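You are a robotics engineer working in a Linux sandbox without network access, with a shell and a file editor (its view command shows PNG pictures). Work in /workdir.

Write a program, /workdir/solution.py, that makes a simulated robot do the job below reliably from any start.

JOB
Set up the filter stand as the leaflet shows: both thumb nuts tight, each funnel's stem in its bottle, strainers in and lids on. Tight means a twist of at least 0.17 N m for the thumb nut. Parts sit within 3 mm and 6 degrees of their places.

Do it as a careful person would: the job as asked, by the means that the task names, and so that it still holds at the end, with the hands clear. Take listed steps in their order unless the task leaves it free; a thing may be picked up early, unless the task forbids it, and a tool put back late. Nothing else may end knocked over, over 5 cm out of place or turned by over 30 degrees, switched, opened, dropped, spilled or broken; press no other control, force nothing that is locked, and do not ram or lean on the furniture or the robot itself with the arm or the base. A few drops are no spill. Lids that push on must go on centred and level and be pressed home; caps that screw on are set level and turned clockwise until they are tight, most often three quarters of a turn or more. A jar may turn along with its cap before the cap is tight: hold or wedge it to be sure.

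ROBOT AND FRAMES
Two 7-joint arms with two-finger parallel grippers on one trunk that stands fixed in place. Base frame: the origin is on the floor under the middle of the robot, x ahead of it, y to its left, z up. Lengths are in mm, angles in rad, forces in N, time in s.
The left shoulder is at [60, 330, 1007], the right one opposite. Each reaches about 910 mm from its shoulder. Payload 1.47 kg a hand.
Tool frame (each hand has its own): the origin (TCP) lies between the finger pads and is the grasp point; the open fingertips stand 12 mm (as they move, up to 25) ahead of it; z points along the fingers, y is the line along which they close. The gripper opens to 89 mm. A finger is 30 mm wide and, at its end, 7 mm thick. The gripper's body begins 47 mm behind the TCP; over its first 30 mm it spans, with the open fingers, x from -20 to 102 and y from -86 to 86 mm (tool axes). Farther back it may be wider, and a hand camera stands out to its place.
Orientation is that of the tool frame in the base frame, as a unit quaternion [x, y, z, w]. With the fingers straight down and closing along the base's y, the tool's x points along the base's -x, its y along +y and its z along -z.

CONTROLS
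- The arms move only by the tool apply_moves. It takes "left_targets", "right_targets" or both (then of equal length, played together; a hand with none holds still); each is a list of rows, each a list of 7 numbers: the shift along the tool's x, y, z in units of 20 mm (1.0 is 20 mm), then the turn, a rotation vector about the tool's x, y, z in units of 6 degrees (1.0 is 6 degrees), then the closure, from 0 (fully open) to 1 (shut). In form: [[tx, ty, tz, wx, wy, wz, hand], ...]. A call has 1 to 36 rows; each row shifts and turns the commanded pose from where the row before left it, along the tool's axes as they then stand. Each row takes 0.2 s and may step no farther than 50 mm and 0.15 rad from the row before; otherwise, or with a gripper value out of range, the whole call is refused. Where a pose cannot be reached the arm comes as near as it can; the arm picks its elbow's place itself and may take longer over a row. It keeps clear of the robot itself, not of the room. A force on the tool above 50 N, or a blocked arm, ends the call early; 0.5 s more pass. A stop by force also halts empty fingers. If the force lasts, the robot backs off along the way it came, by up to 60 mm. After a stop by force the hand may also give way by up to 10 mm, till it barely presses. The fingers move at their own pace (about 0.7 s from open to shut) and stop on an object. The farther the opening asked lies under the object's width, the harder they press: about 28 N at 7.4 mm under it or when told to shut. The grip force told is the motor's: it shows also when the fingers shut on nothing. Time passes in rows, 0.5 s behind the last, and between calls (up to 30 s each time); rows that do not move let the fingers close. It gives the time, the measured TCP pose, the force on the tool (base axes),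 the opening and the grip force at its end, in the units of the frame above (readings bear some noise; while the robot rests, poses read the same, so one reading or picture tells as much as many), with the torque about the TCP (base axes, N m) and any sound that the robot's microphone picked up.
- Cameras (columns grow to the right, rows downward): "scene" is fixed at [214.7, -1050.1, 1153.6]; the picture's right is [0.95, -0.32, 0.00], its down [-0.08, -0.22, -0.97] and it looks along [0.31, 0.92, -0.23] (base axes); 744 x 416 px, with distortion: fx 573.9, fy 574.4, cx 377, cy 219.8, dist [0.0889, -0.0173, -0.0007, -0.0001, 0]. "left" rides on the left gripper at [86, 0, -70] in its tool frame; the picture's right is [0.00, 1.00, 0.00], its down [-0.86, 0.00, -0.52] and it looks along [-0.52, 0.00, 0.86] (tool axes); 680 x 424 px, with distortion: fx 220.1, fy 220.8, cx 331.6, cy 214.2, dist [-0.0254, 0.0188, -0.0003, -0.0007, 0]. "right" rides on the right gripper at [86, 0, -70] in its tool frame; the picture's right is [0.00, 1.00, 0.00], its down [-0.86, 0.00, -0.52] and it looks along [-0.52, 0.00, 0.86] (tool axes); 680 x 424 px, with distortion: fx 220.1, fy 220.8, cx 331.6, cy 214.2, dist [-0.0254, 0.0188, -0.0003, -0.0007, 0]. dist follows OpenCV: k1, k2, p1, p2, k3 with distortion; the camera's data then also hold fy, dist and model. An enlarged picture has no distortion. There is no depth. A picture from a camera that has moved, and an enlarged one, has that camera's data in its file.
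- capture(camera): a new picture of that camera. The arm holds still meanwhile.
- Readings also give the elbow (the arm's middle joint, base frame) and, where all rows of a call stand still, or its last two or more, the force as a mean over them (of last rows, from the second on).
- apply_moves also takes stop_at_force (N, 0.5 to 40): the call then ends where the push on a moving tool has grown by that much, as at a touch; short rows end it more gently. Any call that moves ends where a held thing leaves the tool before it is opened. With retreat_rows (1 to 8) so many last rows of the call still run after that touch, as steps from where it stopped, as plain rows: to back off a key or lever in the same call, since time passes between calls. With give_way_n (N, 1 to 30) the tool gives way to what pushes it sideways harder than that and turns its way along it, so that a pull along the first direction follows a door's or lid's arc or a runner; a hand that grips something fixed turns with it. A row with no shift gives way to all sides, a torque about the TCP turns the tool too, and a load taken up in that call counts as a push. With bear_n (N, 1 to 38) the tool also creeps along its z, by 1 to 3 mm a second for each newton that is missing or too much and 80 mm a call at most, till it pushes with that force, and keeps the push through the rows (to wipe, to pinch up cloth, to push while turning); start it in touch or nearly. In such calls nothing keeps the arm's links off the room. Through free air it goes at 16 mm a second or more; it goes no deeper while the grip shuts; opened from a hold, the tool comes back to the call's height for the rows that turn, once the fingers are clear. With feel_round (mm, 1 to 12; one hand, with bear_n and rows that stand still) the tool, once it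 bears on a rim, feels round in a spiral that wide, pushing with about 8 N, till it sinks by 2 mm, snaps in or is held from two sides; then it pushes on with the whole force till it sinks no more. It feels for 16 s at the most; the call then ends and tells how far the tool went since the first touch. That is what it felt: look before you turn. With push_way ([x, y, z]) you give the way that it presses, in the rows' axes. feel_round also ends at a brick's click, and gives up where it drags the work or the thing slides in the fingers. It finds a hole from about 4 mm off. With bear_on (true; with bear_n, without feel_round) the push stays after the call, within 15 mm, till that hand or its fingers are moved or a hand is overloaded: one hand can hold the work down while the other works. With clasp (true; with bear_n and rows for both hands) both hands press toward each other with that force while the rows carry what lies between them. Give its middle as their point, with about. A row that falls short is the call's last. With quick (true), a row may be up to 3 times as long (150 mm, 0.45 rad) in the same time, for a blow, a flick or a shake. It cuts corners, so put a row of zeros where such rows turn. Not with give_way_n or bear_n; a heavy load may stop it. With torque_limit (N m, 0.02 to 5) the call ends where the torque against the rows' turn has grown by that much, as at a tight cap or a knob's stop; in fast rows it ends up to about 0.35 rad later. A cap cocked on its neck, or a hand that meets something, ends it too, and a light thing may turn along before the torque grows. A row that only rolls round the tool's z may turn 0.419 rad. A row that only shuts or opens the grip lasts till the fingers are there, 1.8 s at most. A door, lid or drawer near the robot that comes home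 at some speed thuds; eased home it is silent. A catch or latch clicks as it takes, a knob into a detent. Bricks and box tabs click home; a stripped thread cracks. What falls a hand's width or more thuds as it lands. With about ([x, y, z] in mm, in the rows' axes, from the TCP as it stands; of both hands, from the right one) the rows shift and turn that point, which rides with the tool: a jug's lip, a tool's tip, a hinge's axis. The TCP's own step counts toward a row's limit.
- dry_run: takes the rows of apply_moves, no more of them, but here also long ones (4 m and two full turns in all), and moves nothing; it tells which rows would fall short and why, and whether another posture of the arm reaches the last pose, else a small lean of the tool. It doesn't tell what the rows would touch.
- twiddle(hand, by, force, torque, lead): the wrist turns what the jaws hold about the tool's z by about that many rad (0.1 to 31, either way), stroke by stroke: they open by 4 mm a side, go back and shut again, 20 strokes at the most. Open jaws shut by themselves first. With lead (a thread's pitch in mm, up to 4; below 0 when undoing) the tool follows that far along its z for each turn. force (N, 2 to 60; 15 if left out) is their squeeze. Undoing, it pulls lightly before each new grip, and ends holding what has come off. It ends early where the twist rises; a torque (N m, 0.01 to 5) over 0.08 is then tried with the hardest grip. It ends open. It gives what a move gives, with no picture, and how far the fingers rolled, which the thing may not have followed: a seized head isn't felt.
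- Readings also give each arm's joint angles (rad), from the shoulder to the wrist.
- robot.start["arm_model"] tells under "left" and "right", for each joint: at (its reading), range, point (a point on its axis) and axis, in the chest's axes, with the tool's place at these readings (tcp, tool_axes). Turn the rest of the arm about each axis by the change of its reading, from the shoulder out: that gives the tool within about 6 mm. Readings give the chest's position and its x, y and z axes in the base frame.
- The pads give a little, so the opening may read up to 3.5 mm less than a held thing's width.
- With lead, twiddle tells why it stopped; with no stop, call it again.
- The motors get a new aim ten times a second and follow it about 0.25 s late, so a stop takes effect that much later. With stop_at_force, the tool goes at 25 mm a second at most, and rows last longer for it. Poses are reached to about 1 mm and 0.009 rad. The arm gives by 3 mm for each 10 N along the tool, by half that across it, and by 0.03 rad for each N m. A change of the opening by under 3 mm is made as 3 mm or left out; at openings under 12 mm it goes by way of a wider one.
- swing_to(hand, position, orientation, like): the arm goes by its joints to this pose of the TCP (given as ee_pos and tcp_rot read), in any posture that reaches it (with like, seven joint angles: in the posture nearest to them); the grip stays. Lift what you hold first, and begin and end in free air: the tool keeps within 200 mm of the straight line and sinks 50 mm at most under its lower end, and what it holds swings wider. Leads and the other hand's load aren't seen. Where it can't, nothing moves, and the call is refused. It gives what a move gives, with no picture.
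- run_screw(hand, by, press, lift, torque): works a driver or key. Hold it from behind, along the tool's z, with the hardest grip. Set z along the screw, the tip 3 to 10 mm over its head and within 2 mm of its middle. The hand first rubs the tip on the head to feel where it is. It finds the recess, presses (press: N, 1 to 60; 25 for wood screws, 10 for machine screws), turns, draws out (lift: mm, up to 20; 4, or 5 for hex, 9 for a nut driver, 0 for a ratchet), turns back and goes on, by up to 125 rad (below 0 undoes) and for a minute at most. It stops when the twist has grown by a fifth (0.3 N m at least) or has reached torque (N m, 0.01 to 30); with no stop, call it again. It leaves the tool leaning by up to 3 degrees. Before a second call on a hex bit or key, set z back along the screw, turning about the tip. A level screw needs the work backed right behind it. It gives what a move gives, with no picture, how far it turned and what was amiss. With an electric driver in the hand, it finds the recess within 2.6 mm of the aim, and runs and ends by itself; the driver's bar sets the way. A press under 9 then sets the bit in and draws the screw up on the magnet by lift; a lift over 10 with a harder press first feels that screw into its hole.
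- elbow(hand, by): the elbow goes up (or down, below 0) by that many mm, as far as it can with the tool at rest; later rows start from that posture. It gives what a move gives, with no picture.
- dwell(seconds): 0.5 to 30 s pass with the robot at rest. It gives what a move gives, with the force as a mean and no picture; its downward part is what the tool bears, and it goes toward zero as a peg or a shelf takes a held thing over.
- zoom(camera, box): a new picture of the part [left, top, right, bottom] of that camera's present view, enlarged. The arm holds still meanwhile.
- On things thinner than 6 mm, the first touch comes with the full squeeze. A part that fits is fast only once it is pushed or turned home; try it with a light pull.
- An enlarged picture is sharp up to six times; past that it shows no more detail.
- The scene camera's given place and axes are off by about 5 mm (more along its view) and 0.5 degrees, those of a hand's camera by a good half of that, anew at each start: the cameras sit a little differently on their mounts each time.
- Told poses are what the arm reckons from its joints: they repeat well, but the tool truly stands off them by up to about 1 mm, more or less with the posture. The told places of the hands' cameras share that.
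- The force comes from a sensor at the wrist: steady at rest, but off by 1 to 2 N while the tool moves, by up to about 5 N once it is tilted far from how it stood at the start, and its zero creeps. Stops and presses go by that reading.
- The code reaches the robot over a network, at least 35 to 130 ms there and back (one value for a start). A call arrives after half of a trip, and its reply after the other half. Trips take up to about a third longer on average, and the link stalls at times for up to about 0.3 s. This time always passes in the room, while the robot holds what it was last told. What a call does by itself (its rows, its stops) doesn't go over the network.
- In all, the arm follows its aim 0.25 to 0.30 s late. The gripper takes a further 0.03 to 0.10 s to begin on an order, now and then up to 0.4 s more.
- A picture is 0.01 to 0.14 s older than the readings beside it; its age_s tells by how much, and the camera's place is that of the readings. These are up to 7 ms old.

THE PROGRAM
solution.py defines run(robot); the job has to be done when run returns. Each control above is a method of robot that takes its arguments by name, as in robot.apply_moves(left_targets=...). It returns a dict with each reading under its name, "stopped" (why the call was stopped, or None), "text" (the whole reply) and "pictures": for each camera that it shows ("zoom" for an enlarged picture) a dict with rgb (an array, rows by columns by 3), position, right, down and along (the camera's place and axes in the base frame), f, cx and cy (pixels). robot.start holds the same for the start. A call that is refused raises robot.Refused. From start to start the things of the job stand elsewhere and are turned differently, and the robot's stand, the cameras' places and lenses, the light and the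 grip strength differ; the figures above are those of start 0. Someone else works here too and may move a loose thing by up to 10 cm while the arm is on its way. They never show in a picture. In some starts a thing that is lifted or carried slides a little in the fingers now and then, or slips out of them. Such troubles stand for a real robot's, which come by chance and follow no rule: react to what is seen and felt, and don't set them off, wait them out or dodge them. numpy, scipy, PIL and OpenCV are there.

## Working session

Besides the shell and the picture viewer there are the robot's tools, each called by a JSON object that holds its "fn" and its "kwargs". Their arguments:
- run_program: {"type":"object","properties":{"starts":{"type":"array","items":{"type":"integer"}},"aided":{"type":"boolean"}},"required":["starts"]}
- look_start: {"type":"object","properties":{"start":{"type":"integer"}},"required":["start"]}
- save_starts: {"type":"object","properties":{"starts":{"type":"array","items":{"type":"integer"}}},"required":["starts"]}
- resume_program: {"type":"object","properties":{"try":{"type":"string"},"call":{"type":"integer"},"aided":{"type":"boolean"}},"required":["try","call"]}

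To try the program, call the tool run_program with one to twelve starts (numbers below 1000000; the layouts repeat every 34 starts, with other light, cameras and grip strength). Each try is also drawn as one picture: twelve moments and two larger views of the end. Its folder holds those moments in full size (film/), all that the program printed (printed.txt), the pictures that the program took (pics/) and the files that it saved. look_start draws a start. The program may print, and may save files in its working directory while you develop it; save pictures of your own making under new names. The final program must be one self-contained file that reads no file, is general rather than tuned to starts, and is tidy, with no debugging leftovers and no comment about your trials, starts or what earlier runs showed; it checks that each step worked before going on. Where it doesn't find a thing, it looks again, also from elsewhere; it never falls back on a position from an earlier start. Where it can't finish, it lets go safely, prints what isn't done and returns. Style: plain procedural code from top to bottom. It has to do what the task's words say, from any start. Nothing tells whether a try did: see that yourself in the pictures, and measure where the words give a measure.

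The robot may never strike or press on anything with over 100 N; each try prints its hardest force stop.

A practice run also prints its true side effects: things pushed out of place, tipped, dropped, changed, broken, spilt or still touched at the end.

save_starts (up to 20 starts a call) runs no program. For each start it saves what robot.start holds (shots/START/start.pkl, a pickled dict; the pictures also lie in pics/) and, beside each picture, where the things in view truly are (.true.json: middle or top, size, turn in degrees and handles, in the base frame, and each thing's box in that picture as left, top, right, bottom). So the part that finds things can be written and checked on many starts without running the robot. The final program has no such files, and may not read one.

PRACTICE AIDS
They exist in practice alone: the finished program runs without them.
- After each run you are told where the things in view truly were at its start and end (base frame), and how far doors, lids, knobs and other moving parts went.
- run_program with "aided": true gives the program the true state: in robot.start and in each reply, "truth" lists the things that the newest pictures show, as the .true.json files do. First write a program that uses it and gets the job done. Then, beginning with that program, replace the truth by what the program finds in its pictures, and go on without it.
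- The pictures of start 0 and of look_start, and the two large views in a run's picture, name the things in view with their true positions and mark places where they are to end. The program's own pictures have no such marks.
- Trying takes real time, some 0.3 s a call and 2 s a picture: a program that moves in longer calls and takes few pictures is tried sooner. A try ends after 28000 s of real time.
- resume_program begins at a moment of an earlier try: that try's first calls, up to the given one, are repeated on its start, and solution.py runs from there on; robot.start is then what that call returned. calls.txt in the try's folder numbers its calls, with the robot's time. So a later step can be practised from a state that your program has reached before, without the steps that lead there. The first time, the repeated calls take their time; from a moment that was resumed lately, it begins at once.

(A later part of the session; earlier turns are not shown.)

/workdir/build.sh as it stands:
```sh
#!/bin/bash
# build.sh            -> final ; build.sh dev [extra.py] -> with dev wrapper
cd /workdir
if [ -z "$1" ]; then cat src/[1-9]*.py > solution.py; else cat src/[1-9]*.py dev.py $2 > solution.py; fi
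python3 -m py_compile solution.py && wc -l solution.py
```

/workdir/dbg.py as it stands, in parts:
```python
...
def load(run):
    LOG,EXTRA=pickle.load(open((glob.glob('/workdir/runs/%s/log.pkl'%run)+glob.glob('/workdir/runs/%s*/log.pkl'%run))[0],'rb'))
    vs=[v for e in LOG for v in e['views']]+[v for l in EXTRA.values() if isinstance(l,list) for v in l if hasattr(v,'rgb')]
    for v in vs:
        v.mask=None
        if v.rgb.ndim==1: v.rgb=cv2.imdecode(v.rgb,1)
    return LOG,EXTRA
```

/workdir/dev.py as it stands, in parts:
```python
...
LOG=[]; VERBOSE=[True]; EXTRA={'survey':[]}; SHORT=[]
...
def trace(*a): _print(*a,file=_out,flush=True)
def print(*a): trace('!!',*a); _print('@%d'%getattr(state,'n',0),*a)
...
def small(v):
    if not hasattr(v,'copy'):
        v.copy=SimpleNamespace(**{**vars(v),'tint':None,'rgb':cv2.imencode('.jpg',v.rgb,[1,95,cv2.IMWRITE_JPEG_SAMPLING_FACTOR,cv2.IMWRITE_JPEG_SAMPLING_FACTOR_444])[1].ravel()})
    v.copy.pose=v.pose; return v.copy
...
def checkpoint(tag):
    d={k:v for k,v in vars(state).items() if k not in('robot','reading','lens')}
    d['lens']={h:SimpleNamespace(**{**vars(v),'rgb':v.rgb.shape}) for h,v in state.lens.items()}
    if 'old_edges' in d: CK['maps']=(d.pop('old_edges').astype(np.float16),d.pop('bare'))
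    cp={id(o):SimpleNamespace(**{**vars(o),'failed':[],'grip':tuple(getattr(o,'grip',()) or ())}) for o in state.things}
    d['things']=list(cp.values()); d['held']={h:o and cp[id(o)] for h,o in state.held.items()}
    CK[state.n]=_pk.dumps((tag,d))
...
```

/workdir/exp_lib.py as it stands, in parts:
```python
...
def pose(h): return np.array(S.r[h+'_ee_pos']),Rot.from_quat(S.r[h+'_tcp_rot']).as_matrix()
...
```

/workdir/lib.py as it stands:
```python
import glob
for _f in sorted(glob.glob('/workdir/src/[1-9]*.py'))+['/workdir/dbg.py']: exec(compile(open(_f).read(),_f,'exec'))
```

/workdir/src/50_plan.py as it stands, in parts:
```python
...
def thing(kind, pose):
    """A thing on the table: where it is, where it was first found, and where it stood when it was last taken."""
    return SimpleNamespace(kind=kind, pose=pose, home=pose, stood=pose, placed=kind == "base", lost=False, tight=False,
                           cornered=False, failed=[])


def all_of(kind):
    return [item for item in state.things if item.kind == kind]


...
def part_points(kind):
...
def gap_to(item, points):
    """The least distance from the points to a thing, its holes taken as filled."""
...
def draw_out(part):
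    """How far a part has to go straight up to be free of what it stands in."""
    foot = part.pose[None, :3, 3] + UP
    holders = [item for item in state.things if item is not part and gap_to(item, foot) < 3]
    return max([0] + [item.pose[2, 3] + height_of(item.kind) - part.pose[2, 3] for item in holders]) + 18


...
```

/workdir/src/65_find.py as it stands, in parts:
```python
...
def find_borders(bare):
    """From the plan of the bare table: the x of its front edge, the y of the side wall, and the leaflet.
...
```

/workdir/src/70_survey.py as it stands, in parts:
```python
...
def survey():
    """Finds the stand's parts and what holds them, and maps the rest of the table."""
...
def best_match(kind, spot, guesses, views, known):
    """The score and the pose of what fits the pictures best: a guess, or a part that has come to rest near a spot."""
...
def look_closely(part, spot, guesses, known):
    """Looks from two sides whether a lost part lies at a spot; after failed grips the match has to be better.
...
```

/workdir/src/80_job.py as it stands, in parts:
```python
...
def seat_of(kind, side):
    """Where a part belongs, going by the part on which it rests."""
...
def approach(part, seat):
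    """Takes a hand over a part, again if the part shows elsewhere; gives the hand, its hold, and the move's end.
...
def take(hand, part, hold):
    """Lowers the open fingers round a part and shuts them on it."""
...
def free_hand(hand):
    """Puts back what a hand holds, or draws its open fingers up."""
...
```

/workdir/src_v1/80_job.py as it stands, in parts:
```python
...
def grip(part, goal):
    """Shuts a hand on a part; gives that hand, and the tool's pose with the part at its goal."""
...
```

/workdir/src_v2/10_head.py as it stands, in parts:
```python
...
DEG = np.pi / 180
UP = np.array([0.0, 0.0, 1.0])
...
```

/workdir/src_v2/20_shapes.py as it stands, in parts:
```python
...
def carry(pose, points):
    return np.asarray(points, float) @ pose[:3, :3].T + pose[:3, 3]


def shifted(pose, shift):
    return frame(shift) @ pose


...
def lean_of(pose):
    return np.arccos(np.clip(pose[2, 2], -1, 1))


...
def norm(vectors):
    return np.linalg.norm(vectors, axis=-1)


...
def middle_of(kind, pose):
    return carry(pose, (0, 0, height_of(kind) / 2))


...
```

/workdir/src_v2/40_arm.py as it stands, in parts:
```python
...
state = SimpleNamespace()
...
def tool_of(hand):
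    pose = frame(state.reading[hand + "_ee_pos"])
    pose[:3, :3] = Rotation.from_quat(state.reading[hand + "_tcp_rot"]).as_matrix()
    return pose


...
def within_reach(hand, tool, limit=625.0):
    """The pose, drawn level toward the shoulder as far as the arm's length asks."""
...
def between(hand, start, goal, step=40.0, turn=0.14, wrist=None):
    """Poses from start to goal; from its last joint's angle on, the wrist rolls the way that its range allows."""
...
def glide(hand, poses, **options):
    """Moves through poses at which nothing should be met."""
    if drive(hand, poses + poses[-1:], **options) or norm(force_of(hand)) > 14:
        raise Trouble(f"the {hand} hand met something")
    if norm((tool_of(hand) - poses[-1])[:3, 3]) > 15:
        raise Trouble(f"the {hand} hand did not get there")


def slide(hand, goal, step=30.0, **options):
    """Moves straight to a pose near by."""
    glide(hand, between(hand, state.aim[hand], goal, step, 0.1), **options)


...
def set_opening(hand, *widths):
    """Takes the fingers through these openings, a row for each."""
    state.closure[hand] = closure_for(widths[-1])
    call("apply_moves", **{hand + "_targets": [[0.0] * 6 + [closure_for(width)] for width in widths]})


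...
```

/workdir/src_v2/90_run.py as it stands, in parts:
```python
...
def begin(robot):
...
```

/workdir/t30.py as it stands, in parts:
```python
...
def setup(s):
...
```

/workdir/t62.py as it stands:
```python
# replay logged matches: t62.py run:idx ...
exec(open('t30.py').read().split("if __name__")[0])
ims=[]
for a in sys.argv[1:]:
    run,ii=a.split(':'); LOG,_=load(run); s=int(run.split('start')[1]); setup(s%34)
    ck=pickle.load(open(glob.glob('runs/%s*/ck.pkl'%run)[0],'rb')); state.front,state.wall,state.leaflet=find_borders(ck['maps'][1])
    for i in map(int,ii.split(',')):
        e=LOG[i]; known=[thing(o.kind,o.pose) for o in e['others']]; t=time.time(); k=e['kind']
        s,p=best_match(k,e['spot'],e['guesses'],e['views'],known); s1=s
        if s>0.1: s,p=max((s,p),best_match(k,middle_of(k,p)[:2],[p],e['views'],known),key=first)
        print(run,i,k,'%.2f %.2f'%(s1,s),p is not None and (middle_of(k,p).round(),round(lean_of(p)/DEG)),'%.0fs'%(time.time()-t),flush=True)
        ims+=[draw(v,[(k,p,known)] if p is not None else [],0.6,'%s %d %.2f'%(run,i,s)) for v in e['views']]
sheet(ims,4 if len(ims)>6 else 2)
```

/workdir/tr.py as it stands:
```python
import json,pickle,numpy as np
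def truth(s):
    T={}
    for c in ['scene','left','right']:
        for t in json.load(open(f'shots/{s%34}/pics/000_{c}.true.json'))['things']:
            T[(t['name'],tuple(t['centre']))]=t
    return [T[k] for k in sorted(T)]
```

View /workdir/v/a.png

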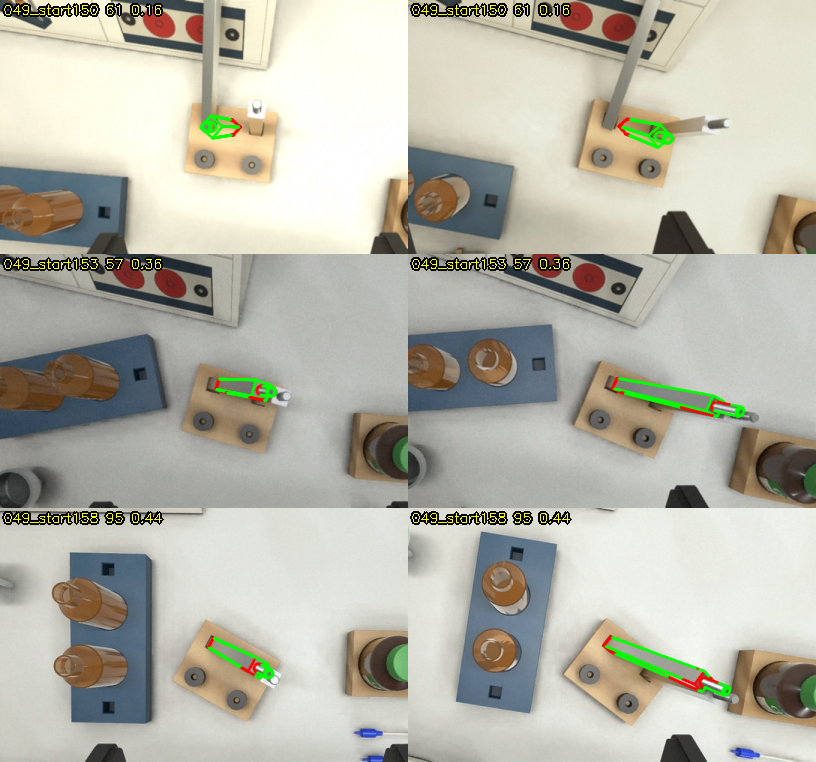

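```bash
cd /workdir; cat > t63.py <<'E'
exec(open('t30.py').read().split("if __name__")[0])
run,i=sys.argv[1],int(sys.argv[2]); LOG,_=load(run); s=int(run.split('start')[1]); setup(s%34)
ck=pickle.load(open(glob.glob('runs/%s*/ck.pkl'%run)[0],'rb')); state.front,state.wall,state.leaflet=find_borders(ck['maps'][1])
e=LOG[i]; known=[thing(o.kind,o.pose) for o in e['others']]
import cProfile,pstats
_f=fit
def fit(k,p,*a):
    r=_f(k,p,*a); print(middle_of(k,p).round(),round(lean_of(p)/DEG),'->',middle_of(k,r[0]).round(),round(lean_of(r[0])/DEG),'%.2f %.2f'%r[1:],'%.0f'%gap_to(state.leaflet,carry(r[0],part_points(k)))); return r
cProfile.run("best_match(e['kind'],e['spot'],e['guesses'],e['views'],known)",'prof')
pstats.Stats('prof').sort_stats('cumtime').print_stats(14)
E
python3 t63.py 049_start150 61 | cut -c1-130 | grep -v '^$'
```

```text
[ 696. -114.  926.] 0 -> [ 699. -110.  926.] 0 0.06 0.06 130
[ 696. -114.  926.] 0 -> [ 702. -119.  929.] 7 0.08 0.07 123
[ 708. -115.  831.] 0 -> [ 709. -118.  831.] 0 0.04 0.03 70
[ 708. -115.  831.] 0 -> [ 703. -121.  829.] 3 0.07 0.05 78
[ 710. -181.  825.] 0 -> [ 710. -180.  825.] 1 0.30 0.20 65
[ 710. -181.  825.] 0 -> [ 710. -180.  825.] 1 0.30 0.21 65
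[ 710. -181.  825.] 0 -> [ 710. -180.  825.] 1 0.30 0.21 65
[ 698. -142.  825.] 10 -> [ 698. -139.  825.] 8 0.22 0.16 65
[ 701. -151.  825.] 10 -> [ 701. -153.  825.] 9 0.23 0.15 64
[ 704. -181.  825.] 10 -> [ 712. -184.  824.] 5 0.31 0.22 60
[ 701. -151.  822.] 20 -> [ 700. -157.  820.] 18 0.22 0.16 68
[ 683. -133.  822.] 20 -> [ 681. -122.  820.] 19 0.16 0.11 92
[ 701. -166.  822.] 20 -> [ 701. -174.  820.] 15 0.23 0.16 63
[ 701. -172.  817.] 30 -> [ 701. -180.  817.] 25 0.17 0.14 64
[ 683. -142.  817.] 30 -> [ 686. -132.  823.] 29 0.17 0.11 90
[ 701. -157.  817.] 30 -> [ 701. -158.  818.] 30 0.22 0.16 65
[ 701. -187.  810.] 40 -> [ 703. -184.  808.] 37 0.15 0.14 65
[ 701. -139.  810.] 40 -> [ 704. -157.  803.] 44 0.16 0.13 64
[ 683. -142.  810.] 40 -> [ 687. -139.  810.] 42 0.15 0.11 87
[ 686. -160.  800.] 50 -> [ 688. -155.  803.] 52 0.13 0.11 90
[ 644. -130.  800.] 50 -> [ 647. -131.  802.] 56 0.11 0.11 134
[ 704. -172.  800.] 50 -> [ 703. -174.  806.] 53 0.15 0.12 70
[ 644. -157.  789.] 60 -> [ 646. -149.  789.] 64 0.09 0.09 136
[ 704. -148.  789.] 60 -> [ 707. -152.  786.] 66 0.12 0.10 67
[ 644. -118.  789.] 60 -> [ 645. -115.  790.] 64 0.13 0.10 134
[ 710. -166.  776.] 70 -> [ 710. -164.  778.] 63 0.10 0.08 49
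[ 707. -169.  776.] 70 -> [ 707. -178.  774.] 74 0.15 0.14 68
[ 707. -178.  776.] 70 -> [ 708. -187.  773.] 82 0.15 0.12 75
[ 710. -187.  762.] 80 -> [ 709. -182.  762.] 84 0.14 0.14 68
[ 710. -163.  762.] 80 -> [ 709. -165.  760.] 85 0.13 0.12 68
[698. -88. 762.] 80 -> [698. -90. 755.] 93 0.13 0.11 8
[ 710. -187.  747.] 90 -> [ 706. -182.  746.] 87 0.07 0.06 62
[701. -88. 747.] 90 -> [701. -91. 749.] 99 0.14 0.12 5
[725. -88. 747.] 90 -> [725. -89. 750.] 91 0.14 0.11 -23
[ 716. -187.  758.] 100 -> [ 718. -187.  754.] 96 0.15 0.13 51
[ 707. -163.  758.] 100 -> [ 707. -162.  758.] 104 0.12 0.11 70
[722. -88. 758.] 100 -> [723. -90. 753.] 91 0.15 0.12 -20
[ 704. -166.  851.] 0 -> [ 709. -176.  850.] 1 0.23 0.20 79
[ 704. -166.  851.] 0 -> [ 709. -176.  839.] 1 0.29 0.22 73
[ 704. -166.  851.] 0 -> [ 709. -176.  842.] 6 0.32 0.25 72
[ 707. -124.  851.] 10 -> [ 705. -126.  852.] 10 0.20 0.13 86
[ 701. -181.  851.] 10 -> [ 699. -171.  852.] 8 0.15 0.14 81
[ 701. -181.  851.] 10 -> [ 701. -178.  850.] 6 0.08 0.06 77
[ 698. -166.  848.] 20 -> [ 697. -167.  849.] 24 0.16 0.12 86
[ 680. -139.  848.] 20 -> [ 680. -132.  852.] 27 0.13 0.10 112
[ 698. -166.  848.] 20 -> [ 698. -180.  845.] 15 0.20 0.14 79
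[ 683. -145.  843.] 30 -> [ 685. -141.  844.] 25 0.19 0.12 100
[ 698. -172.  843.] 30 -> [ 698. -184.  841.] 20 0.18 0.13 77
[ 698. -148.  843.] 30 -> [ 698. -154.  845.] 31 0.17 0.13 83
[ 683. -136.  836.] 40 -> [ 678. -139.  836.] 44 0.12 0.09 110
[ 698. -139.  836.] 40 -> [ 698. -142.  835.] 43 0.14 0.13 82
[ 683. -148.  836.] 40 -> [ 685. -139.  838.] 40 0.11 0.09 104
[ 683. -157.  826.] 50 -> [ 686. -152.  823.] 55 0.13 0.11 103
[ 683. -157.  826.] 50 -> [ 686. -152.  823.] 55 0.12 0.11 103
[ 701. -166.  826.] 50 -> [ 700. -167.  826.] 51 0.14 0.12 81
[ 701. -178.  815.] 60 -> [ 702. -180.  815.] 61 0.12 0.11 80
[ 704. -184.  815.] 60 -> [ 702. -178.  813.] 57 0.11 0.10 75
[ 701. -154.  815.] 60 -> [ 701. -157.  817.] 63 0.12 0.11 84
[ 704. -187.  802.] 70 -> [ 705. -184.  800.] 66 0.12 0.11 80
[ 704. -172.  802.] 70 -> [ 703. -179.  800.] 77 0.12 0.10 91
[ 704. -154.  802.] 70 -> [ 704. -156.  798.] 80 0.11 0.11 85
[ 644. -175.  788.] 80 -> [ 644. -180.  786.] 75 0.08 0.08 141
[677. -82. 788.] 80 -> [678. -86. 790.] 83 0.08 0.06 40
[ 644. -112.  788.] 80 -> [ 646. -111.  791.] 85 0.09 0.10 147
[ 710. -163.  773.] 90 -> [ 707. -165.  772.] 95 0.09 0.08 59
[ 710. -163.  773.] 90 -> [ 709. -166.  773.] 98 0.15 0.15 76
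[ 707. -166.  773.] 90 -> [ 707. -166.  773.] 99 0.17 0.16 77
[725. -82. 784.] 100 -> [728. -88. 779.] 114 0.08 0.07 -20
[ 704. -163.  784.] 100 -> [ 708. -165.  779.] 104 0.16 0.15 75
[ 644. -127.  784.] 100 -> [ 646. -127.  786.] 104 0.09 0.09 142
Fri Dec 25 02:35:18 2026    prof
         6372794 function calls (6372372 primitive calls) in 25.999 seconds
   Ordered by: cumulative time
   List reduced from 350 to 14 due to restriction <14>
   ncalls  tottime  percall  cumtime  percall filename:lineno(function)
        1    0.000    0.000   25.999   25.999 {built-in method builtins.exec}
        1    0.001    0.001   25.999   25.999 <string>:1(<module>)
        1    0.001    0.001   25.998   25.998 /workdir/src/70_survey.py:143(best_match)
       68    3.197    0.047   12.715    0.187 /workdir/src/70_survey.py:102(sweep)
       70    0.005    0.000   11.767    0.168 /workdir/t63.py:7(fit)
       70    0.482    0.007   11.730    0.168 /workdir/src/30_fit.py:102(fit)
    11530    2.224    0.000    9.638    0.001 /workdir/src/20_shapes.py:109(hidden)
      420    0.225    0.001    8.216    0.020 /workdir/src/30_fit.py:60(find_edges)
      562    0.095    0.000    7.977    0.014 /workdir/src/30_fit.py:44(in_sight)
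    30900    4.398    0.000    7.131    0.000 /workdir/src/20_shapes.py:100(depth_in)
     3130    0.521    0.000    5.321    0.002 /workdir/src/20_shapes.py:123(outline)
     5720    4.037    0.001    4.037    0.001 {remap}
    62462    2.169    0.000    2.169    0.000 {built-in method numpy._core._multiarray_umath.interp}
```

```bash
cd /workdir; cat > x8.py <<'E'

# dataset: posts let go early in the lift, views only
def best_match(kind,spot,guesses,views,known):
    LOG.append(dict(kind=kind,start=None,views=[small(v) for v in views],spot=spot,guesses=guesses,others=[SimpleNamespace(kind=o.kind,pose=o.pose.copy()) for o in known],result=(np.eye(4),0,0),
        truth=[t for t in state.reading.get('truth',[]) if t['name']=='square post']))
    trace('  match%d'%(len(LOG)-1),[(t['centre'],t.get('tilt'),t['yaw']) for t in LOG[-1]['truth']])
    return 0.0,None
def _run(robot):
    begin(robot); RNG=np.random.default_rng(int(abs(robot.start['left_ee_pos'][0]*10+robot.start['pictures']['scene']['position'][0]*10)))
    survey(); checkpoint(('x',))
    try:
        for part,side in zip(all_of('post'),(1,-1)):
            hand,hold,place,rest=approach(part,seat_of('post',side)); take(hand,part,hold)
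            slide(hand,shifted(state.aim[hand],draw_out(part)*UP),10)
            a=state.aim[hand]; way=(place-a)[:3,3]*(1,1,0)
            glide(hand,between(hand,a,within_reach(hand,shifted(a,RNG.uniform(5,75)*UP+way/norm(way)*RNG.choice([0,0,3,8,15,40])),633),30))
            part.pose,part.lost,state.held[hand]=tool_of(hand)@part.in_hand,True,None
            set_opening(hand,part.grip.width+7,part.grip.width+7); free_hand(hand)
            known=[o for o in state.things if not o.lost]
            look_closely(part,middle_of('post',part.pose)[:2],[part.pose,part.stood],known)
            ts=LOG[-1]['truth']; tw=[o for o in all_of('post') if o is not part][0]
            if side==1:
                t=max(ts,key=lambda t:norm(np.array(t['centre'])-middle_of('post',tw.pose)))
                if norm(np.array(t['centre'])[:2]-tw.pose[:2,3])<50: break
    except Trouble as t: print(t)
E
./build.sh dev "x8.py"
```

```text
1944 solution.py
```

{"fn": "run_program", "kwargs": {"starts": [1,2,3,4,6,8], "aided": true}}

```text
start 1: the program ran to its end; ended at 100 s after 77 calls; force stops 0; side effects: none; picture: runs/050_start1/film.png
truly, at the start (base frame, mm): filter stand base middle [679.0, -57.0, 752.0], turned 168.0 degrees; funnel bridge middle [497.0, -161.0, 751.0], turned -91.0 degrees; square post middle [702.0, -169.0, 831.0], turned -91.0 degrees; catch bottle middle [488.0, -319.0, 786.0], turned -25.0 degrees; plastic funnel middle [605.0, 73.0, 781.0], turned 176.0 degrees; cone strainer middle [635.0, 427.0, 765.0], turned -166.0 degrees; strainer lid middle [546.0, 393.0, 754.0], turned 101.0 degrees; square post middle [701.0, -229.0, 831.0], turned -91.0 degrees; catch bottle middle [781.0, -276.0, 786.0], turned -78.0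 degrees; plastic funnel middle [472.0, 248.0, 781.0], turned -26.0 degrees; cone strainer middle [736.0, 91.0, 765.0], turned -172.0 degrees; strainer lid middle [465.0, 139.0, 754.0], turned -90.0 degrees; thumb nut middle [655.0, -168.0, 772.0], turned -91.0 degrees; thumb nut middle [654.0, -228.0, 772.0], turned -91.0 degrees; bridge rest middle [500.0, 0.0, 745.0], turned -90.0 degrees; funnel rack middle [660.0, 250.0, 779.0], turned -90.0 degrees
truly, at the end (base frame, mm): filter stand base middle [679.0, -57.0, 752.0], turned 168.0 degrees; funnel bridge middle [497.0, -161.0, 751.0], turned -91.0 degrees; square post middle [703.0, -168.0, 831.0], turned -90.0 degrees; catch bottle middle [488.0, -319.0, 786.0], turned -25.0 degrees; plastic funnel middle [605.0, 73.0, 781.0], turned 176.0 degrees; cone strainer middle [635.0, 427.0, 765.0], turned -166.0 degrees; strainer lid middle [546.0, 393.0, 754.0], turned 101.0 degrees; square post middle [699.0, -320.0, 760.0], turned 89.0 degrees; catch bottle middle [781.0, -276.0, 786.0], turned -78.0 degrees; plastic funnel middle [472.0, 248.0, 781.0], turned -26.0 degrees; cone strainer middle [736.0, 91.0, 765.0], turned -172.0 degrees; strainer lid middle [465.0, 139.0, 754.0], turned -90.0 degrees; thumb nut middle [655.0, -168.0, 772.0], turned -91.0 degrees; thumb nut middle [654.0, -228.0, 772.0], turned -91.0 degrees; post block middle [679.0, -198.0, 756.0], turned -91.0 degrees; bridge rest middle [500.0, 0.0, 745.0], turned -90.0 degrees

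start 2: the program ran to its end; ended at 91 s after 66 calls; force stops 0; side effects: none; picture: runs/050_start2/film.png
truly, at the start (base frame, mm): filter stand base middle [580.0, 89.0, 752.0], turned 150.0 degrees; funnel bridge middle [346.0, -52.0, 752.0], turned 93.0 degrees; square post middle [629.0, -65.0, 831.0], turned -81.0 degrees; catch bottle middle [460.0, -122.0, 786.0], turned 128.0 degrees; plastic funnel middle [660.0, 459.0, 781.0], turned -4.0 degrees; cone strainer middle [530.0, 471.0, 765.0], turned -91.0 degrees; strainer lid middle [420.0, 346.0, 754.0], turned -67.0 degrees; square post middle [638.0, -124.0, 831.0], turned -81.0 degrees; catch bottle middle [459.0, -216.0, 786.0], turned -101.0 degrees; plastic funnel middle [453.0, 456.0, 781.0], turned -166.0 degrees; cone strainer middle [751.0, 349.0, 765.0], turned 141.0 degrees; strainer lid middle [404.0, 182.0, 754.0], turned -58.0 degrees; thumb nut middle [583.0, -72.0, 772.0], turned -81.0 degrees; thumb nut middle [592.0, -131.0, 772.0], turned -81.0 degrees; post block middle [612.0, -98.0, 756.0], turned -81.0 degrees; bridge rest middle [400.0, 50.0, 745.0], turned -90.0 degrees
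truly, at the end (base frame, mm): filter stand base middle [580.0, 89.0, 752.0], turned 150.0 degrees; funnel bridge middle [346.0, -52.0, 752.0], turned 93.0 degrees; square post middle [621.0, -52.0, 851.0], turned -86.0 degrees; catch bottle middle [460.0, -122.0, 786.0], turned 128.0 degrees; plastic funnel middle [660.0, 459.0, 781.0], turned -4.0 degrees; cone strainer middle [530.0, 471.0, 765.0], turned -91.0 degrees; strainer lid middle [420.0, 346.0, 754.0], turned -67.0 degrees; square post middle [639.0, -124.0, 831.0], turned -76.0 degrees; catch bottle middle [459.0, -216.0, 786.0], turned -101.0 degrees; plastic funnel middle [453.0, 456.0, 781.0], turned -166.0 degrees; cone strainer middle [751.0, 349.0, 765.0], turned 141.0 degrees; strainer lid middle [404.0, 182.0, 754.0], turned -58.0 degrees; thumb nut middle [583.0, -72.0, 772.0], turned -81.0 degrees; thumb nut middle [592.0, -131.0, 772.0], turned -81.0 degrees; post block middle [612.0, -98.0, 756.0], turned -81.0 degrees; bridge rest middle [400.0, 50.0, 745.0], turned -90.0 degrees

start 3: the program ran to its end; ended at 105 s after 85 calls; force stops 0; side effects: none; picture: runs/050_start3/film.png
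truly, at the start (base frame, mm): filter stand base middle [636.0, 29.0, 752.0], turned 67.0 degrees; funnel bridge middle [435.0, 124.0, 756.0], turned 89.0 degrees; square post middle [537.0, -173.0, 831.0], turned -89.0 degrees; catch bottle middle [464.0, -104.0, 786.0], turned -79.0 degrees; plastic funnel middle [632.0, 337.0, 791.0], turned -89.0 degrees; cone strainer middle [598.0, 471.0, 765.0], turned 65.0 degrees; strainer lid middle [453.0, 340.0, 754.0], turned 9.0 degrees; square post middle [537.0, -233.0, 831.0], turned -89.0 degrees; catch bottle middle [570.0, -313.0, 786.0], turned 113.0 degrees; plastic funnel middle [633.0, 258.0, 791.0], turned -89.0 degrees; cone strainer middle [554.0, 256.0, 803.0], turned -89.0 degrees; strainer lid middle [742.0, 315.0, 754.0], turned -69.0 degrees; thumb nut middle [490.0, -173.0, 772.0], turned -89.0 degrees; thumb nut middle [490.0, -233.0, 772.0], turned -89.0 degrees; post block middle [515.0, -203.0, 756.0], turned -89.0 degrees; funnel rack middle [593.0, 297.0, 779.0], turned -89.0 degrees
truly, at the end (base frame, mm): filter stand base middle [636.0, 29.0, 752.0], turned 67.0 degrees; funnel bridge middle [435.0, 124.0, 756.0], turned 89.0 degrees; square post middle [555.0, -137.0, 825.0], turned -84.0 degrees; catch bottle middle [464.0, -104.0, 786.0], turned -79.0 degrees; plastic funnel middle [632.0, 337.0, 791.0], turned -89.0 degrees; cone strainer middle [598.0, 471.0, 765.0], turned 65.0 degrees; strainer lid middle [453.0, 340.0, 754.0], turned 9.0 degrees; square post middle [543.0, -218.0, 851.0], turned -92.0 degrees; catch bottle middle [570.0, -313.0, 786.0], turned 113.0 degrees; plastic funnel middle [633.0, 258.0, 791.0], turned -89.0 degrees; cone strainer middle [554.0,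 256.0, 803.0], turned -89.0 degrees; strainer lid middle [742.0, 315.0, 754.0], turned -69.0 degrees; thumb nut middle [490.0, -173.0, 772.0], turned -89.0 degrees; thumb nut middle [490.0, -233.0, 772.0], turned -89.0 degrees; post block middle [515.0, -203.0, 756.0], turned -89.0 degrees; bridge rest middle [453.0, 56.0, 745.0], turned -90.0 degrees

start 4: the program ran to its end; ended at 101 s after 82 calls; force stops 0; side effects: none; picture: runs/050_start4/film.png
truly, at the start (base frame, mm): filter stand base middle [621.0, -33.0, 752.0], turned 85.0 degrees; funnel bridge middle [437.0, -52.0, 755.0], turned -89.0 degrees; square post middle [598.0, -215.0, 831.0], turned -52.0 degrees; catch bottle middle [421.0, -258.0, 786.0], turned -139.0 degrees; plastic funnel middle [629.0, 221.0, 791.0], turned -85.0 degrees; cone strainer middle [522.0, 22.0, 765.0], turned -3.0 degrees; strainer lid middle [375.0, 280.0, 754.0], turned 18.0 degrees; square post middle [635.0, -262.0, 831.0], turned -52.0 degrees; catch bottle middle [504.0, -399.0, 786.0], turned -178.0 degrees; plastic funnel middle [351.0, 29.0, 781.0], turned 50.0 degrees; cone strainer middle [660.0, 309.0, 765.0], turned 177.0 degrees; strainer lid middle [411.0, 167.0, 754.0], turned -122.0 degrees; thumb nut middle [561.0, -244.0, 772.0], turned -52.0 degrees; thumb nut middle [598.0, -291.0, 772.0], turned -52.0 degrees; funnel rack middle [592.0, 178.0, 779.0], turned -85.0 degrees; bridge rest middle [400.0, -50.0, 745.0], turned -90.0 degrees
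truly, at the end (base frame, mm): filter stand base middle [621.0, -33.0, 752.0], turned 85.0 degrees; funnel bridge middle [437.0, -52.0, 755.0], turned -89.0 degrees; square post middle [504.0, -315.0, 747.0], turned -162.0 degrees; catch bottle middle [421.0, -258.0, 786.0], turned -139.0 degrees; plastic funnel middle [629.0, 221.0, 791.0], turned -85.0 degrees; cone strainer middle [522.0, 22.0, 765.0], turned -3.0 degrees; strainer lid middle [375.0, 280.0, 754.0], turned 18.0 degrees; square post middle [634.0, -262.0, 831.0], turned -52.0 degrees; catch bottle middle [504.0, -399.0, 786.0], turned -178.0 degrees; plastic funnel middle [351.0, 29.0, 781.0], turned 50.0 degrees; cone strainer middle [660.0, 309.0, 765.0], turned 177.0 degrees; strainer lid middle [411.0, 167.0, 754.0], turned -122.0 degrees; thumb nut middle [561.0, -243.0, 772.0], turned -65.0 degrees; thumb nut middle [599.0, -291.0, 772.0], turned -53.0 degrees; post block middle [599.0, -252.0, 756.0], turned -52.0 degrees; filter stand leaflet middle [834.0, -100.0, 873.0], turned -78.0 degrees

start 6: the program ran to its end; ended at 76 s after 61 calls; force stops 0; side effects: none; picture: runs/050_start6/film.png
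truly, at the start (base frame, mm): filter stand base middle [577.0, 82.0, 752.0], turned -79.0 degrees; funnel bridge middle [385.0, 165.0, 746.0], turned 92.0 degrees; square post middle [658.0, -139.0, 831.0], turned -102.0 degrees; catch bottle middle [492.0, -203.0, 786.0], turned -72.0 degrees; plastic funnel middle [719.0, 153.0, 781.0], turned -154.0 degrees; cone strainer middle [814.0, 398.0, 765.0], turned -110.0 degrees; strainer lid middle [484.0, 398.0, 754.0], turned 167.0 degrees; square post middle [645.0, -197.0, 831.0], turned -102.0 degrees; catch bottle middle [477.0, -99.0, 786.0], turned 71.0 degrees; plastic funnel middle [535.0, 511.0, 781.0], turned 125.0 degrees; cone strainer middle [570.0, 310.0, 803.0], turned -90.0 degrees; strainer lid middle [474.0, 290.0, 754.0], turned -82.0 degrees; thumb nut middle [612.0, -129.0, 772.0], turned -102.0 degrees; thumb nut middle [599.0, -187.0, 772.0], turned -102.0 degrees; post block middle [630.0, -163.0, 756.0], turned -102.0 degrees; bridge rest middle [450.0, 100.0, 745.0], turned -90.0 degrees
truly, at the end (base frame, mm): filter stand base middle [577.0, 82.0, 752.0], turned -79.0 degrees; funnel bridge middle [385.0, 165.0, 746.0], turned 92.0 degrees; square post middle [658.0, -177.0, 835.0], turned -103.0 degrees; catch bottle middle [492.0, -203.0, 786.0], turned -72.0 degrees; plastic funnel middle [719.0, 153.0, 781.0], turned -154.0 degrees; cone strainer middle [814.0, 398.0, 765.0], turned -110.0 degrees; strainer lid middle [484.0, 398.0, 754.0], turned 167.0 degrees; square post middle [643.0, -208.0, 831.0], turned -103.0 degrees; catch bottle middle [477.0, -99.0, 786.0], turned 71.0 degrees; plastic funnel middle [535.0, 511.0, 781.0], turned 125.0 degrees; cone strainer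 middle [570.0, 310.0, 803.0], turned -90.0 degrees; strainer lid middle [474.0, 290.0, 754.0], turned -82.0 degrees; thumb nut middle [612.0, -129.0, 772.0], turned -103.0 degrees; thumb nut middle [599.0, -187.0, 772.0], turned -103.0 degrees; post block middle [630.0, -163.0, 756.0], turned -103.0 degrees; bridge rest middle [450.0, 100.0, 745.0], turned -90.0 degrees

start 8: the program ran to its end; ended at 149 s after 112 calls; force stops 0; side effects: none; picture: runs/050_start8/film.png
truly, at the start (base frame, mm): filter stand base middle [657.0, -46.0, 752.0], turned -85.0 degrees; funnel bridge middle [519.0, -34.0, 756.0], turned -71.0 degrees; square post middle [720.0, -236.0, 831.0], turned -123.0 degrees; catch bottle middle [533.0, -191.0, 786.0], turned 74.0 degrees; plastic funnel middle [703.0, 221.0, 791.0], turned -97.0 degrees; cone strainer middle [516.0, 264.0, 765.0], turned -105.0 degrees; strainer lid middle [491.0, 182.0, 754.0], turned 167.0 degrees; square post middle [687.0, -286.0, 831.0], turned -123.0 degrees; catch bottle middle [846.0, -363.0, 786.0], turned 129.0 degrees; plastic funnel middle [694.0, 141.0, 791.0], turned -97.0 degrees; cone strainer middle [761.0, 26.0, 765.0], turned 81.0 degrees; strainer lid middle [589.0, 368.0, 754.0], turned 124.0 degrees; thumb nut middle [681.0, -210.0, 772.0], turned -123.0 degrees; thumb nut middle [648.0, -260.0, 772.0], turned -123.0 degrees; tube connector middle [470.0, -513.0, 746.0], turned 180.0 degrees; tube connector middle [507.0, -491.0, 746.0], turned 180.0 degrees
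truly, at the end (base frame, mm): filter stand base middle [657.0, -46.0, 752.0], turned -85.0 degrees; funnel bridge middle [519.0, -34.0, 756.0], turned -71.0 degrees; square post middle [721.0, -236.0, 831.0], turned -128.0 degrees; catch bottle middle [533.0, -191.0, 786.0], turned 74.0 degrees; plastic funnel middle [703.0, 221.0, 791.0], turned -97.0 degrees; cone strainer middle [516.0, 264.0, 765.0], turned -105.0 degrees; strainer lid middle [491.0, 182.0, 754.0], turned 167.0 degrees; square post middle [687.0, -287.0, 831.0], turned -126.0 degrees; catch bottle middle [846.0, -363.0, 786.0], turned 129.0 degrees; plastic funnel middle [694.0, 141.0, 791.0], turned -97.0 degrees; cone strainer middle [761.0, 26.0, 765.0], turned 81.0 degrees; strainer lid middle [589.0, 368.0, 754.0], turned 124.0 degrees; thumb nut middle [681.0, -210.0, 772.0], turned -124.0 degrees; thumb nut middle [648.0, -260.0, 772.0], turned -124.0 degrees; post block middle [686.0, -249.0, 756.0], turned -124.0 degrees; bridge rest middle [512.0, -53.0, 745.0], turned -85.0 degrees
```

{"fn": "run_program", "kwargs": {"starts": [9,10,12,13,14,15], "aided": true}}

```text
start 9: the program ran to its end; ended at 102 s after 73 calls; force stops 0; side effects: none; picture: runs/051_start9/film.png
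truly, at the start (base frame, mm): filter stand base middle [597.0, -3.0, 752.0], turned 111.0 degrees; funnel bridge middle [436.0, 42.0, 755.0], turned -101.0 degrees; square post middle [668.0, -254.0, 831.0], turned -105.0 degrees; catch bottle middle [533.0, -273.0, 786.0], turned -171.0 degrees; plastic funnel middle [772.0, 138.0, 781.0], turned -170.0 degrees; cone strainer middle [437.0, 417.0, 765.0], turned 10.0 degrees; strainer lid middle [487.0, 258.0, 754.0], turned -89.0 degrees; square post middle [653.0, -312.0, 831.0], turned -105.0 degrees; catch bottle middle [448.0, -199.0, 786.0], turned -41.0 degrees; plastic funnel middle [741.0, 419.0, 781.0], turned -171.0 degrees; cone strainer middle [516.0, 399.0, 765.0], turned 172.0 degrees; strainer lid middle [379.0, 265.0, 754.0], turned -13.0 degrees; thumb nut middle [623.0, -241.0, 772.0], turned -105.0 degrees; thumb nut middle [607.0, -299.0, 772.0], turned -105.0 degrees; post block middle [639.0, -277.0, 756.0], turned -105.0 degrees; citrus feed bottle middle [625.0, -455.0, 795.0], turned -90.0 degrees
truly, at the end (base frame, mm): filter stand base middle [597.0, -3.0, 752.0], turned 111.0 degrees; funnel bridge middle [436.0, 42.0, 755.0], turned -101.0 degrees; square post middle [664.0, -238.0, 851.0], turned -97.0 degrees; catch bottle middle [533.0, -273.0, 786.0], turned -171.0 degrees; plastic funnel middle [772.0, 138.0, 781.0], turned -170.0 degrees; cone strainer middle [437.0, 417.0, 765.0], turned 10.0 degrees; strainer lid middle [487.0, 258.0, 754.0], turned -89.0 degrees; square post middle [651.0, -296.0, 851.0], turned -115.0 degrees; catch bottle middle [448.0, -199.0, 786.0], turned -41.0 degrees; plastic funnel middle [741.0, 419.0, 781.0], turned -171.0 degrees; cone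 strainer middle [516.0, 399.0, 765.0], turned 172.0 degrees; strainer lid middle [379.0, 265.0, 754.0], turned -13.0 degrees; thumb nut middle [623.0, -241.0, 772.0], turned -105.0 degrees; thumb nut middle [607.0, -299.0, 772.0], turned -105.0 degrees; post block middle [639.0, -277.0, 756.0], turned -105.0 degrees; filter stand leaflet middle [849.0, -132.0, 873.0], turned -96.0 degrees

start 10: the program ran to its end; ended at 72 s after 56 calls; force stops 0; side effects: none; picture: runs/051_start10/film.png
truly, at the start (base frame, mm): filter stand base middle [617.0, 200.0, 752.0], turned 176.0 degrees; funnel bridge middle [422.0, 21.0, 755.0], turned -83.0 degrees; square post middle [665.0, -75.0, 831.0], turned -52.0 degrees; catch bottle middle [703.0, 73.0, 786.0], turned -146.0 degrees; plastic funnel middle [783.0, 375.0, 781.0], turned 132.0 degrees; cone strainer middle [572.0, 534.0, 765.0], turned 134.0 degrees; strainer lid middle [457.0, 367.0, 754.0], turned 73.0 degrees; square post middle [702.0, -122.0, 831.0], turned -52.0 degrees; catch bottle middle [499.0, -169.0, 786.0], turned 8.0 degrees; plastic funnel middle [556.0, 64.0, 781.0], turned -27.0 degrees; cone strainer middle [567.0, 324.0, 803.0], turned -87.0 degrees; strainer lid middle [425.0, 278.0, 754.0], turned -98.0 degrees; thumb nut middle [628.0, -104.0, 772.0], turned -52.0 degrees; thumb nut middle [665.0, -151.0, 772.0], turned -52.0 degrees; funnel rack middle [605.0, 366.0, 779.0], turned -87.0 degrees; bridge rest middle [450.0, 100.0, 745.0], turned -90.0 degrees
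truly, at the end (base frame, mm): filter stand base middle [617.0, 200.0, 752.0], turned 176.0 degrees; funnel bridge middle [422.0, 21.0, 755.0], turned -83.0 degrees; square post middle [656.0, -64.0, 851.0], turned -54.0 degrees; catch bottle middle [703.0, 73.0, 786.0], turned -146.0 degrees; plastic funnel middle [783.0, 375.0, 781.0], turned 132.0 degrees; cone strainer middle [572.0, 534.0, 765.0], turned 134.0 degrees; strainer lid middle [457.0, 367.0, 754.0], turned 73.0 degrees; square post middle [702.0, -122.0, 831.0], turned -52.0 degrees; catch bottle middle [499.0, -169.0, 786.0], turned 8.0 degrees; plastic funnel middle [556.0, 64.0, 781.0], turned -27.0 degrees; cone strainer middle [567.0, 324.0, 803.0], turned -87.0 degrees; strainer lid middle [425.0, 278.0, 754.0], turned -98.0 degrees; thumb nut middle [628.0, -104.0, 772.0], turned -52.0 degrees; thumb nut middle [665.0, -151.0, 772.0], turned -52.0 degrees; post block middle [667.0, -112.0, 756.0], turned -52.0 degrees; bridge rest middle [450.0, 100.0, 745.0], turned -90.0 degrees
@56 no grip reaches the post and its place

start 12: the program ran to its end; ended at 96 s after 77 calls; force stops 0; side effects: none; picture: runs/051_start12/film.png
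truly, at the start (base frame, mm): filter stand base middle [714.0, -12.0, 752.0], turned -107.0 degrees; funnel bridge middle [508.0, -176.0, 746.0], turned -150.0 degrees; square post middle [736.0, -219.0, 831.0], turned -93.0 degrees; catch bottle middle [555.0, -406.0, 786.0], turned 131.0 degrees; plastic funnel middle [655.0, 386.0, 781.0], turned 35.0 degrees; cone strainer middle [611.0, 239.0, 803.0], turned -90.0 degrees; strainer lid middle [520.0, 269.0, 754.0], turned 166.0 degrees; square post middle [733.0, -279.0, 831.0], turned -93.0 degrees; catch bottle middle [683.0, -364.0, 786.0], turned 89.0 degrees; plastic funnel middle [691.0, 160.0, 791.0], turned -90.0 degrees; cone strainer middle [531.0, 374.0, 765.0], turned -179.0 degrees; strainer lid middle [468.0, 107.0, 754.0], turned -25.0 degrees; thumb nut middle [690.0, -217.0, 772.0], turned -93.0 degrees; thumb nut middle [686.0, -277.0, 772.0], turned -93.0 degrees; post block middle [713.0, -248.0, 756.0], turned -93.0 degrees; citrus feed bottle middle [675.0, -505.0, 795.0], turned -90.0 degrees
truly, at the end (base frame, mm): filter stand base middle [714.0, -12.0, 752.0], turned -107.0 degrees; funnel bridge middle [508.0, -176.0, 746.0], turned -150.0 degrees; square post middle [737.0, -218.0, 831.0], turned -93.0 degrees; catch bottle middle [555.0, -406.0, 786.0], turned 131.0 degrees; plastic funnel middle [655.0, 386.0, 781.0], turned 35.0 degrees; cone strainer middle [611.0, 239.0, 803.0], turned -90.0 degrees; strainer lid middle [520.0, 269.0, 754.0], turned 166.0 degrees; square post middle [730.0, -264.0, 851.0], turned -93.0 degrees; catch bottle middle [683.0, -364.0, 786.0], turned 89.0 degrees; plastic funnel middle [691.0, 160.0, 791.0], turned -90.0 degrees; cone strainer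 middle [531.0, 374.0, 765.0], turned -179.0 degrees; strainer lid middle [468.0, 107.0, 754.0], turned -25.0 degrees; thumb nut middle [690.0, -217.0, 772.0], turned -93.0 degrees; thumb nut middle [687.0, -276.0, 772.0], turned -93.0 degrees; post block middle [713.0, -248.0, 756.0], turned -93.0 degrees; bridge rest middle [500.0, -50.0, 745.0], turned -90.0 degrees

start 13: the program ran to its end; ended at 90 s after 71 calls; force stops 0; side effects: none; picture: runs/051_start13/film.png
truly, at the start (base frame, mm): filter stand base middle [698.0, -39.0, 752.0], turned -102.0 degrees; funnel bridge middle [470.0, 4.0, 756.0], turned 98.0 degrees; square post middle [701.0, -208.0, 831.0], turned -91.0 degrees; catch bottle middle [460.0, -162.0, 786.0], turned -52.0 degrees; plastic funnel middle [747.0, 394.0, 781.0], turned -45.0 degrees; cone strainer middle [778.0, 217.0, 765.0], turned 90.0 degrees; strainer lid middle [464.0, 346.0, 754.0], turned -148.0 degrees; square post middle [699.0, -268.0, 831.0], turned -91.0 degrees; catch bottle middle [519.0, -334.0, 786.0], turned 180.0 degrees; plastic funnel middle [576.0, -46.0, 781.0], turned -126.0 degrees; cone strainer middle [618.0, 192.0, 803.0], turned -91.0 degrees; strainer lid middle [479.0, 185.0, 754.0], turned 72.0 degrees; thumb nut middle [654.0, -207.0, 772.0], turned -91.0 degrees; thumb nut middle [652.0, -267.0, 772.0], turned -91.0 degrees; bridge rest middle [500.0, 0.0, 745.0], turned -90.0 degrees; post block middle [678.0, -238.0, 756.0], turned -91.0 degrees
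truly, at the end (base frame, mm): filter stand base middle [698.0, -39.0, 752.0], turned -102.0 degrees; funnel bridge middle [470.0, 4.0, 756.0], turned 98.0 degrees; square post middle [701.0, -198.0, 831.0], turned -92.0 degrees; catch bottle middle [460.0, -162.0, 786.0], turned -52.0 degrees; plastic funnel middle [747.0, 394.0, 781.0], turned -45.0 degrees; cone strainer middle [778.0, 217.0, 765.0], turned 90.0 degrees; strainer lid middle [464.0, 346.0, 754.0], turned -148.0 degrees; square post middle [703.0, -221.0, 848.0], turned -91.0 degrees; catch bottle middle [519.0, -334.0, 786.0], turned 180.0 degrees; plastic funnel middle [576.0, -46.0, 781.0], turned -126.0 degrees; cone strainer middle [618.0, 192.0, 803.0], turned -91.0 degrees; strainer lid middle [479.0, 185.0, 754.0], turned 72.0 degrees; thumb nut middle [654.0, -207.0, 772.0], turned -91.0 degrees; thumb nut middle [652.0, -267.0, 772.0], turned -91.0 degrees; post block middle [678.0, -238.0, 756.0], turned -92.0 degrees; bridge rest middle [500.0, 0.0, 745.0], turned -90.0 degrees

start 14: the program ran to its end; ended at 102 s after 73 calls; force stops 0; side effects: none; picture: runs/051_start14/film.png
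truly, at the start (base frame, mm): filter stand base middle [569.0, 95.0, 752.0], turned 93.0 degrees; funnel bridge middle [445.0, 95.0, 756.0], turned -75.0 degrees; square post middle [706.0, -116.0, 831.0], turned -90.0 degrees; catch bottle middle [674.0, -39.0, 786.0], turned 18.0 degrees; plastic funnel middle [650.0, 340.0, 791.0], turned -90.0 degrees; cone strainer middle [610.0, 456.0, 765.0], turned -163.0 degrees; strainer lid middle [419.0, 412.0, 754.0], turned 39.0 degrees; square post middle [707.0, -176.0, 831.0], turned -90.0 degrees; catch bottle middle [518.0, -130.0, 786.0], turned 112.0 degrees; plastic funnel middle [374.0, 318.0, 781.0], turned -63.0 degrees; cone strainer middle [570.0, 260.0, 803.0], turned -90.0 degrees; strainer lid middle [481.0, 285.0, 754.0], turned 121.0 degrees; thumb nut middle [659.0, -116.0, 772.0], turned -90.0 degrees; thumb nut middle [660.0, -176.0, 772.0], turned -90.0 degrees; funnel rack middle [610.0, 300.0, 779.0], turned -90.0 degrees; post block middle [684.0, -146.0, 756.0], turned -90.0 degrees
truly, at the end (base frame, mm): filter stand base middle [569.0, 95.0, 752.0], turned 93.0 degrees; funnel bridge middle [445.0, 95.0, 756.0], turned -75.0 degrees; square post middle [707.0, -116.0, 831.0], turned -92.0 degrees; catch bottle middle [674.0, -39.0, 786.0], turned 18.0 degrees; plastic funnel middle [650.0, 340.0, 791.0], turned -90.0 degrees; cone strainer middle [610.0, 456.0, 765.0], turned -163.0 degrees; strainer lid middle [419.0, 412.0, 754.0], turned 39.0 degrees; square post middle [708.0, -186.0, 831.0], turned -89.0 degrees; catch bottle middle [518.0, -130.0, 786.0], turned 112.0 degrees; plastic funnel middle [374.0, 318.0, 781.0], turned -63.0 degrees; cone strainer middle [570.0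, 260.0, 803.0], turned -90.0 degrees; strainer lid middle [481.0, 285.0, 754.0], turned 121.0 degrees; thumb nut middle [659.0, -116.0, 772.0], turned -89.0 degrees; thumb nut middle [660.0, -176.0, 772.0], turned -89.0 degrees; post block middle [684.0, -146.0, 756.0], turned -89.0 degrees; filter stand leaflet middle [886.0, 29.0, 873.0], turned -91.0 degrees

start 15: the program ran to its end; ended at 104 s after 79 calls; force stops 0; side effects: none; picture: runs/051_start15/film.png
truly, at the start (base frame, mm): filter stand base middle [614.0, -93.0, 752.0], turned 85.0 degrees; funnel bridge middle [486.0, -27.0, 756.0], turned -102.0 degrees; square post middle [756.0, -282.0, 831.0], turned -102.0 degrees; catch bottle middle [483.0, -295.0, 786.0], turned 18.0 degrees; plastic funnel middle [698.0, 341.0, 781.0], turned 100.0 degrees; cone strainer middle [616.0, 339.0, 765.0], turned -90.0 degrees; strainer lid middle [527.0, 219.0, 754.0], turned -98.0 degrees; square post middle [744.0, -341.0, 831.0], turned -102.0 degrees; catch bottle middle [493.0, -182.0, 786.0], turned 8.0 degrees; plastic funnel middle [724.0, -17.0, 781.0], turned 25.0 degrees; cone strainer middle [620.0, 160.0, 803.0], turned -90.0 degrees; strainer lid middle [435.0, 131.0, 754.0], turned -94.0 degrees; thumb nut middle [710.0, -272.0, 772.0], turned -102.0 degrees; thumb nut middle [698.0, -331.0, 772.0], turned -102.0 degrees; bridge rest middle [486.0, -27.0, 745.0], turned -102.0 degrees; tube connector middle [507.0, -491.0, 746.0], turned 180.0 degrees
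truly, at the end (base frame, mm): filter stand base middle [614.0, -93.0, 752.0], turned 85.0 degrees; funnel bridge middle [486.0, -27.0, 756.0], turned -102.0 degrees; square post middle [757.0, -282.0, 831.0], turned -103.0 degrees; catch bottle middle [483.0, -295.0, 786.0], turned 18.0 degrees; plastic funnel middle [698.0, 341.0, 781.0], turned 100.0 degrees; cone strainer middle [616.0, 339.0, 765.0], turned -90.0 degrees; strainer lid middle [527.0, 219.0, 754.0], turned -98.0 degrees; square post middle [735.0, -331.0, 851.0], turned -90.0 degrees; catch bottle middle [493.0, -182.0, 786.0], turned 8.0 degrees; plastic funnel middle [724.0, -17.0, 781.0], turned 25.0 degrees; cone strainer middle [620.0, 160.0, 803.0], turned -90.0 degrees; strainer lid middle [435.0, 131.0, 754.0], turned -94.0 degrees; thumb nut middle [710.0, -272.0, 772.0], turned -102.0 degrees; thumb nut middle [698.0, -331.0, 772.0], turned -102.0 degrees; post block middle [728.0, -307.0, 756.0], turned -102.0 degrees; bridge rest middle [486.0, -27.0, 745.0], turned -102.0 degrees
```

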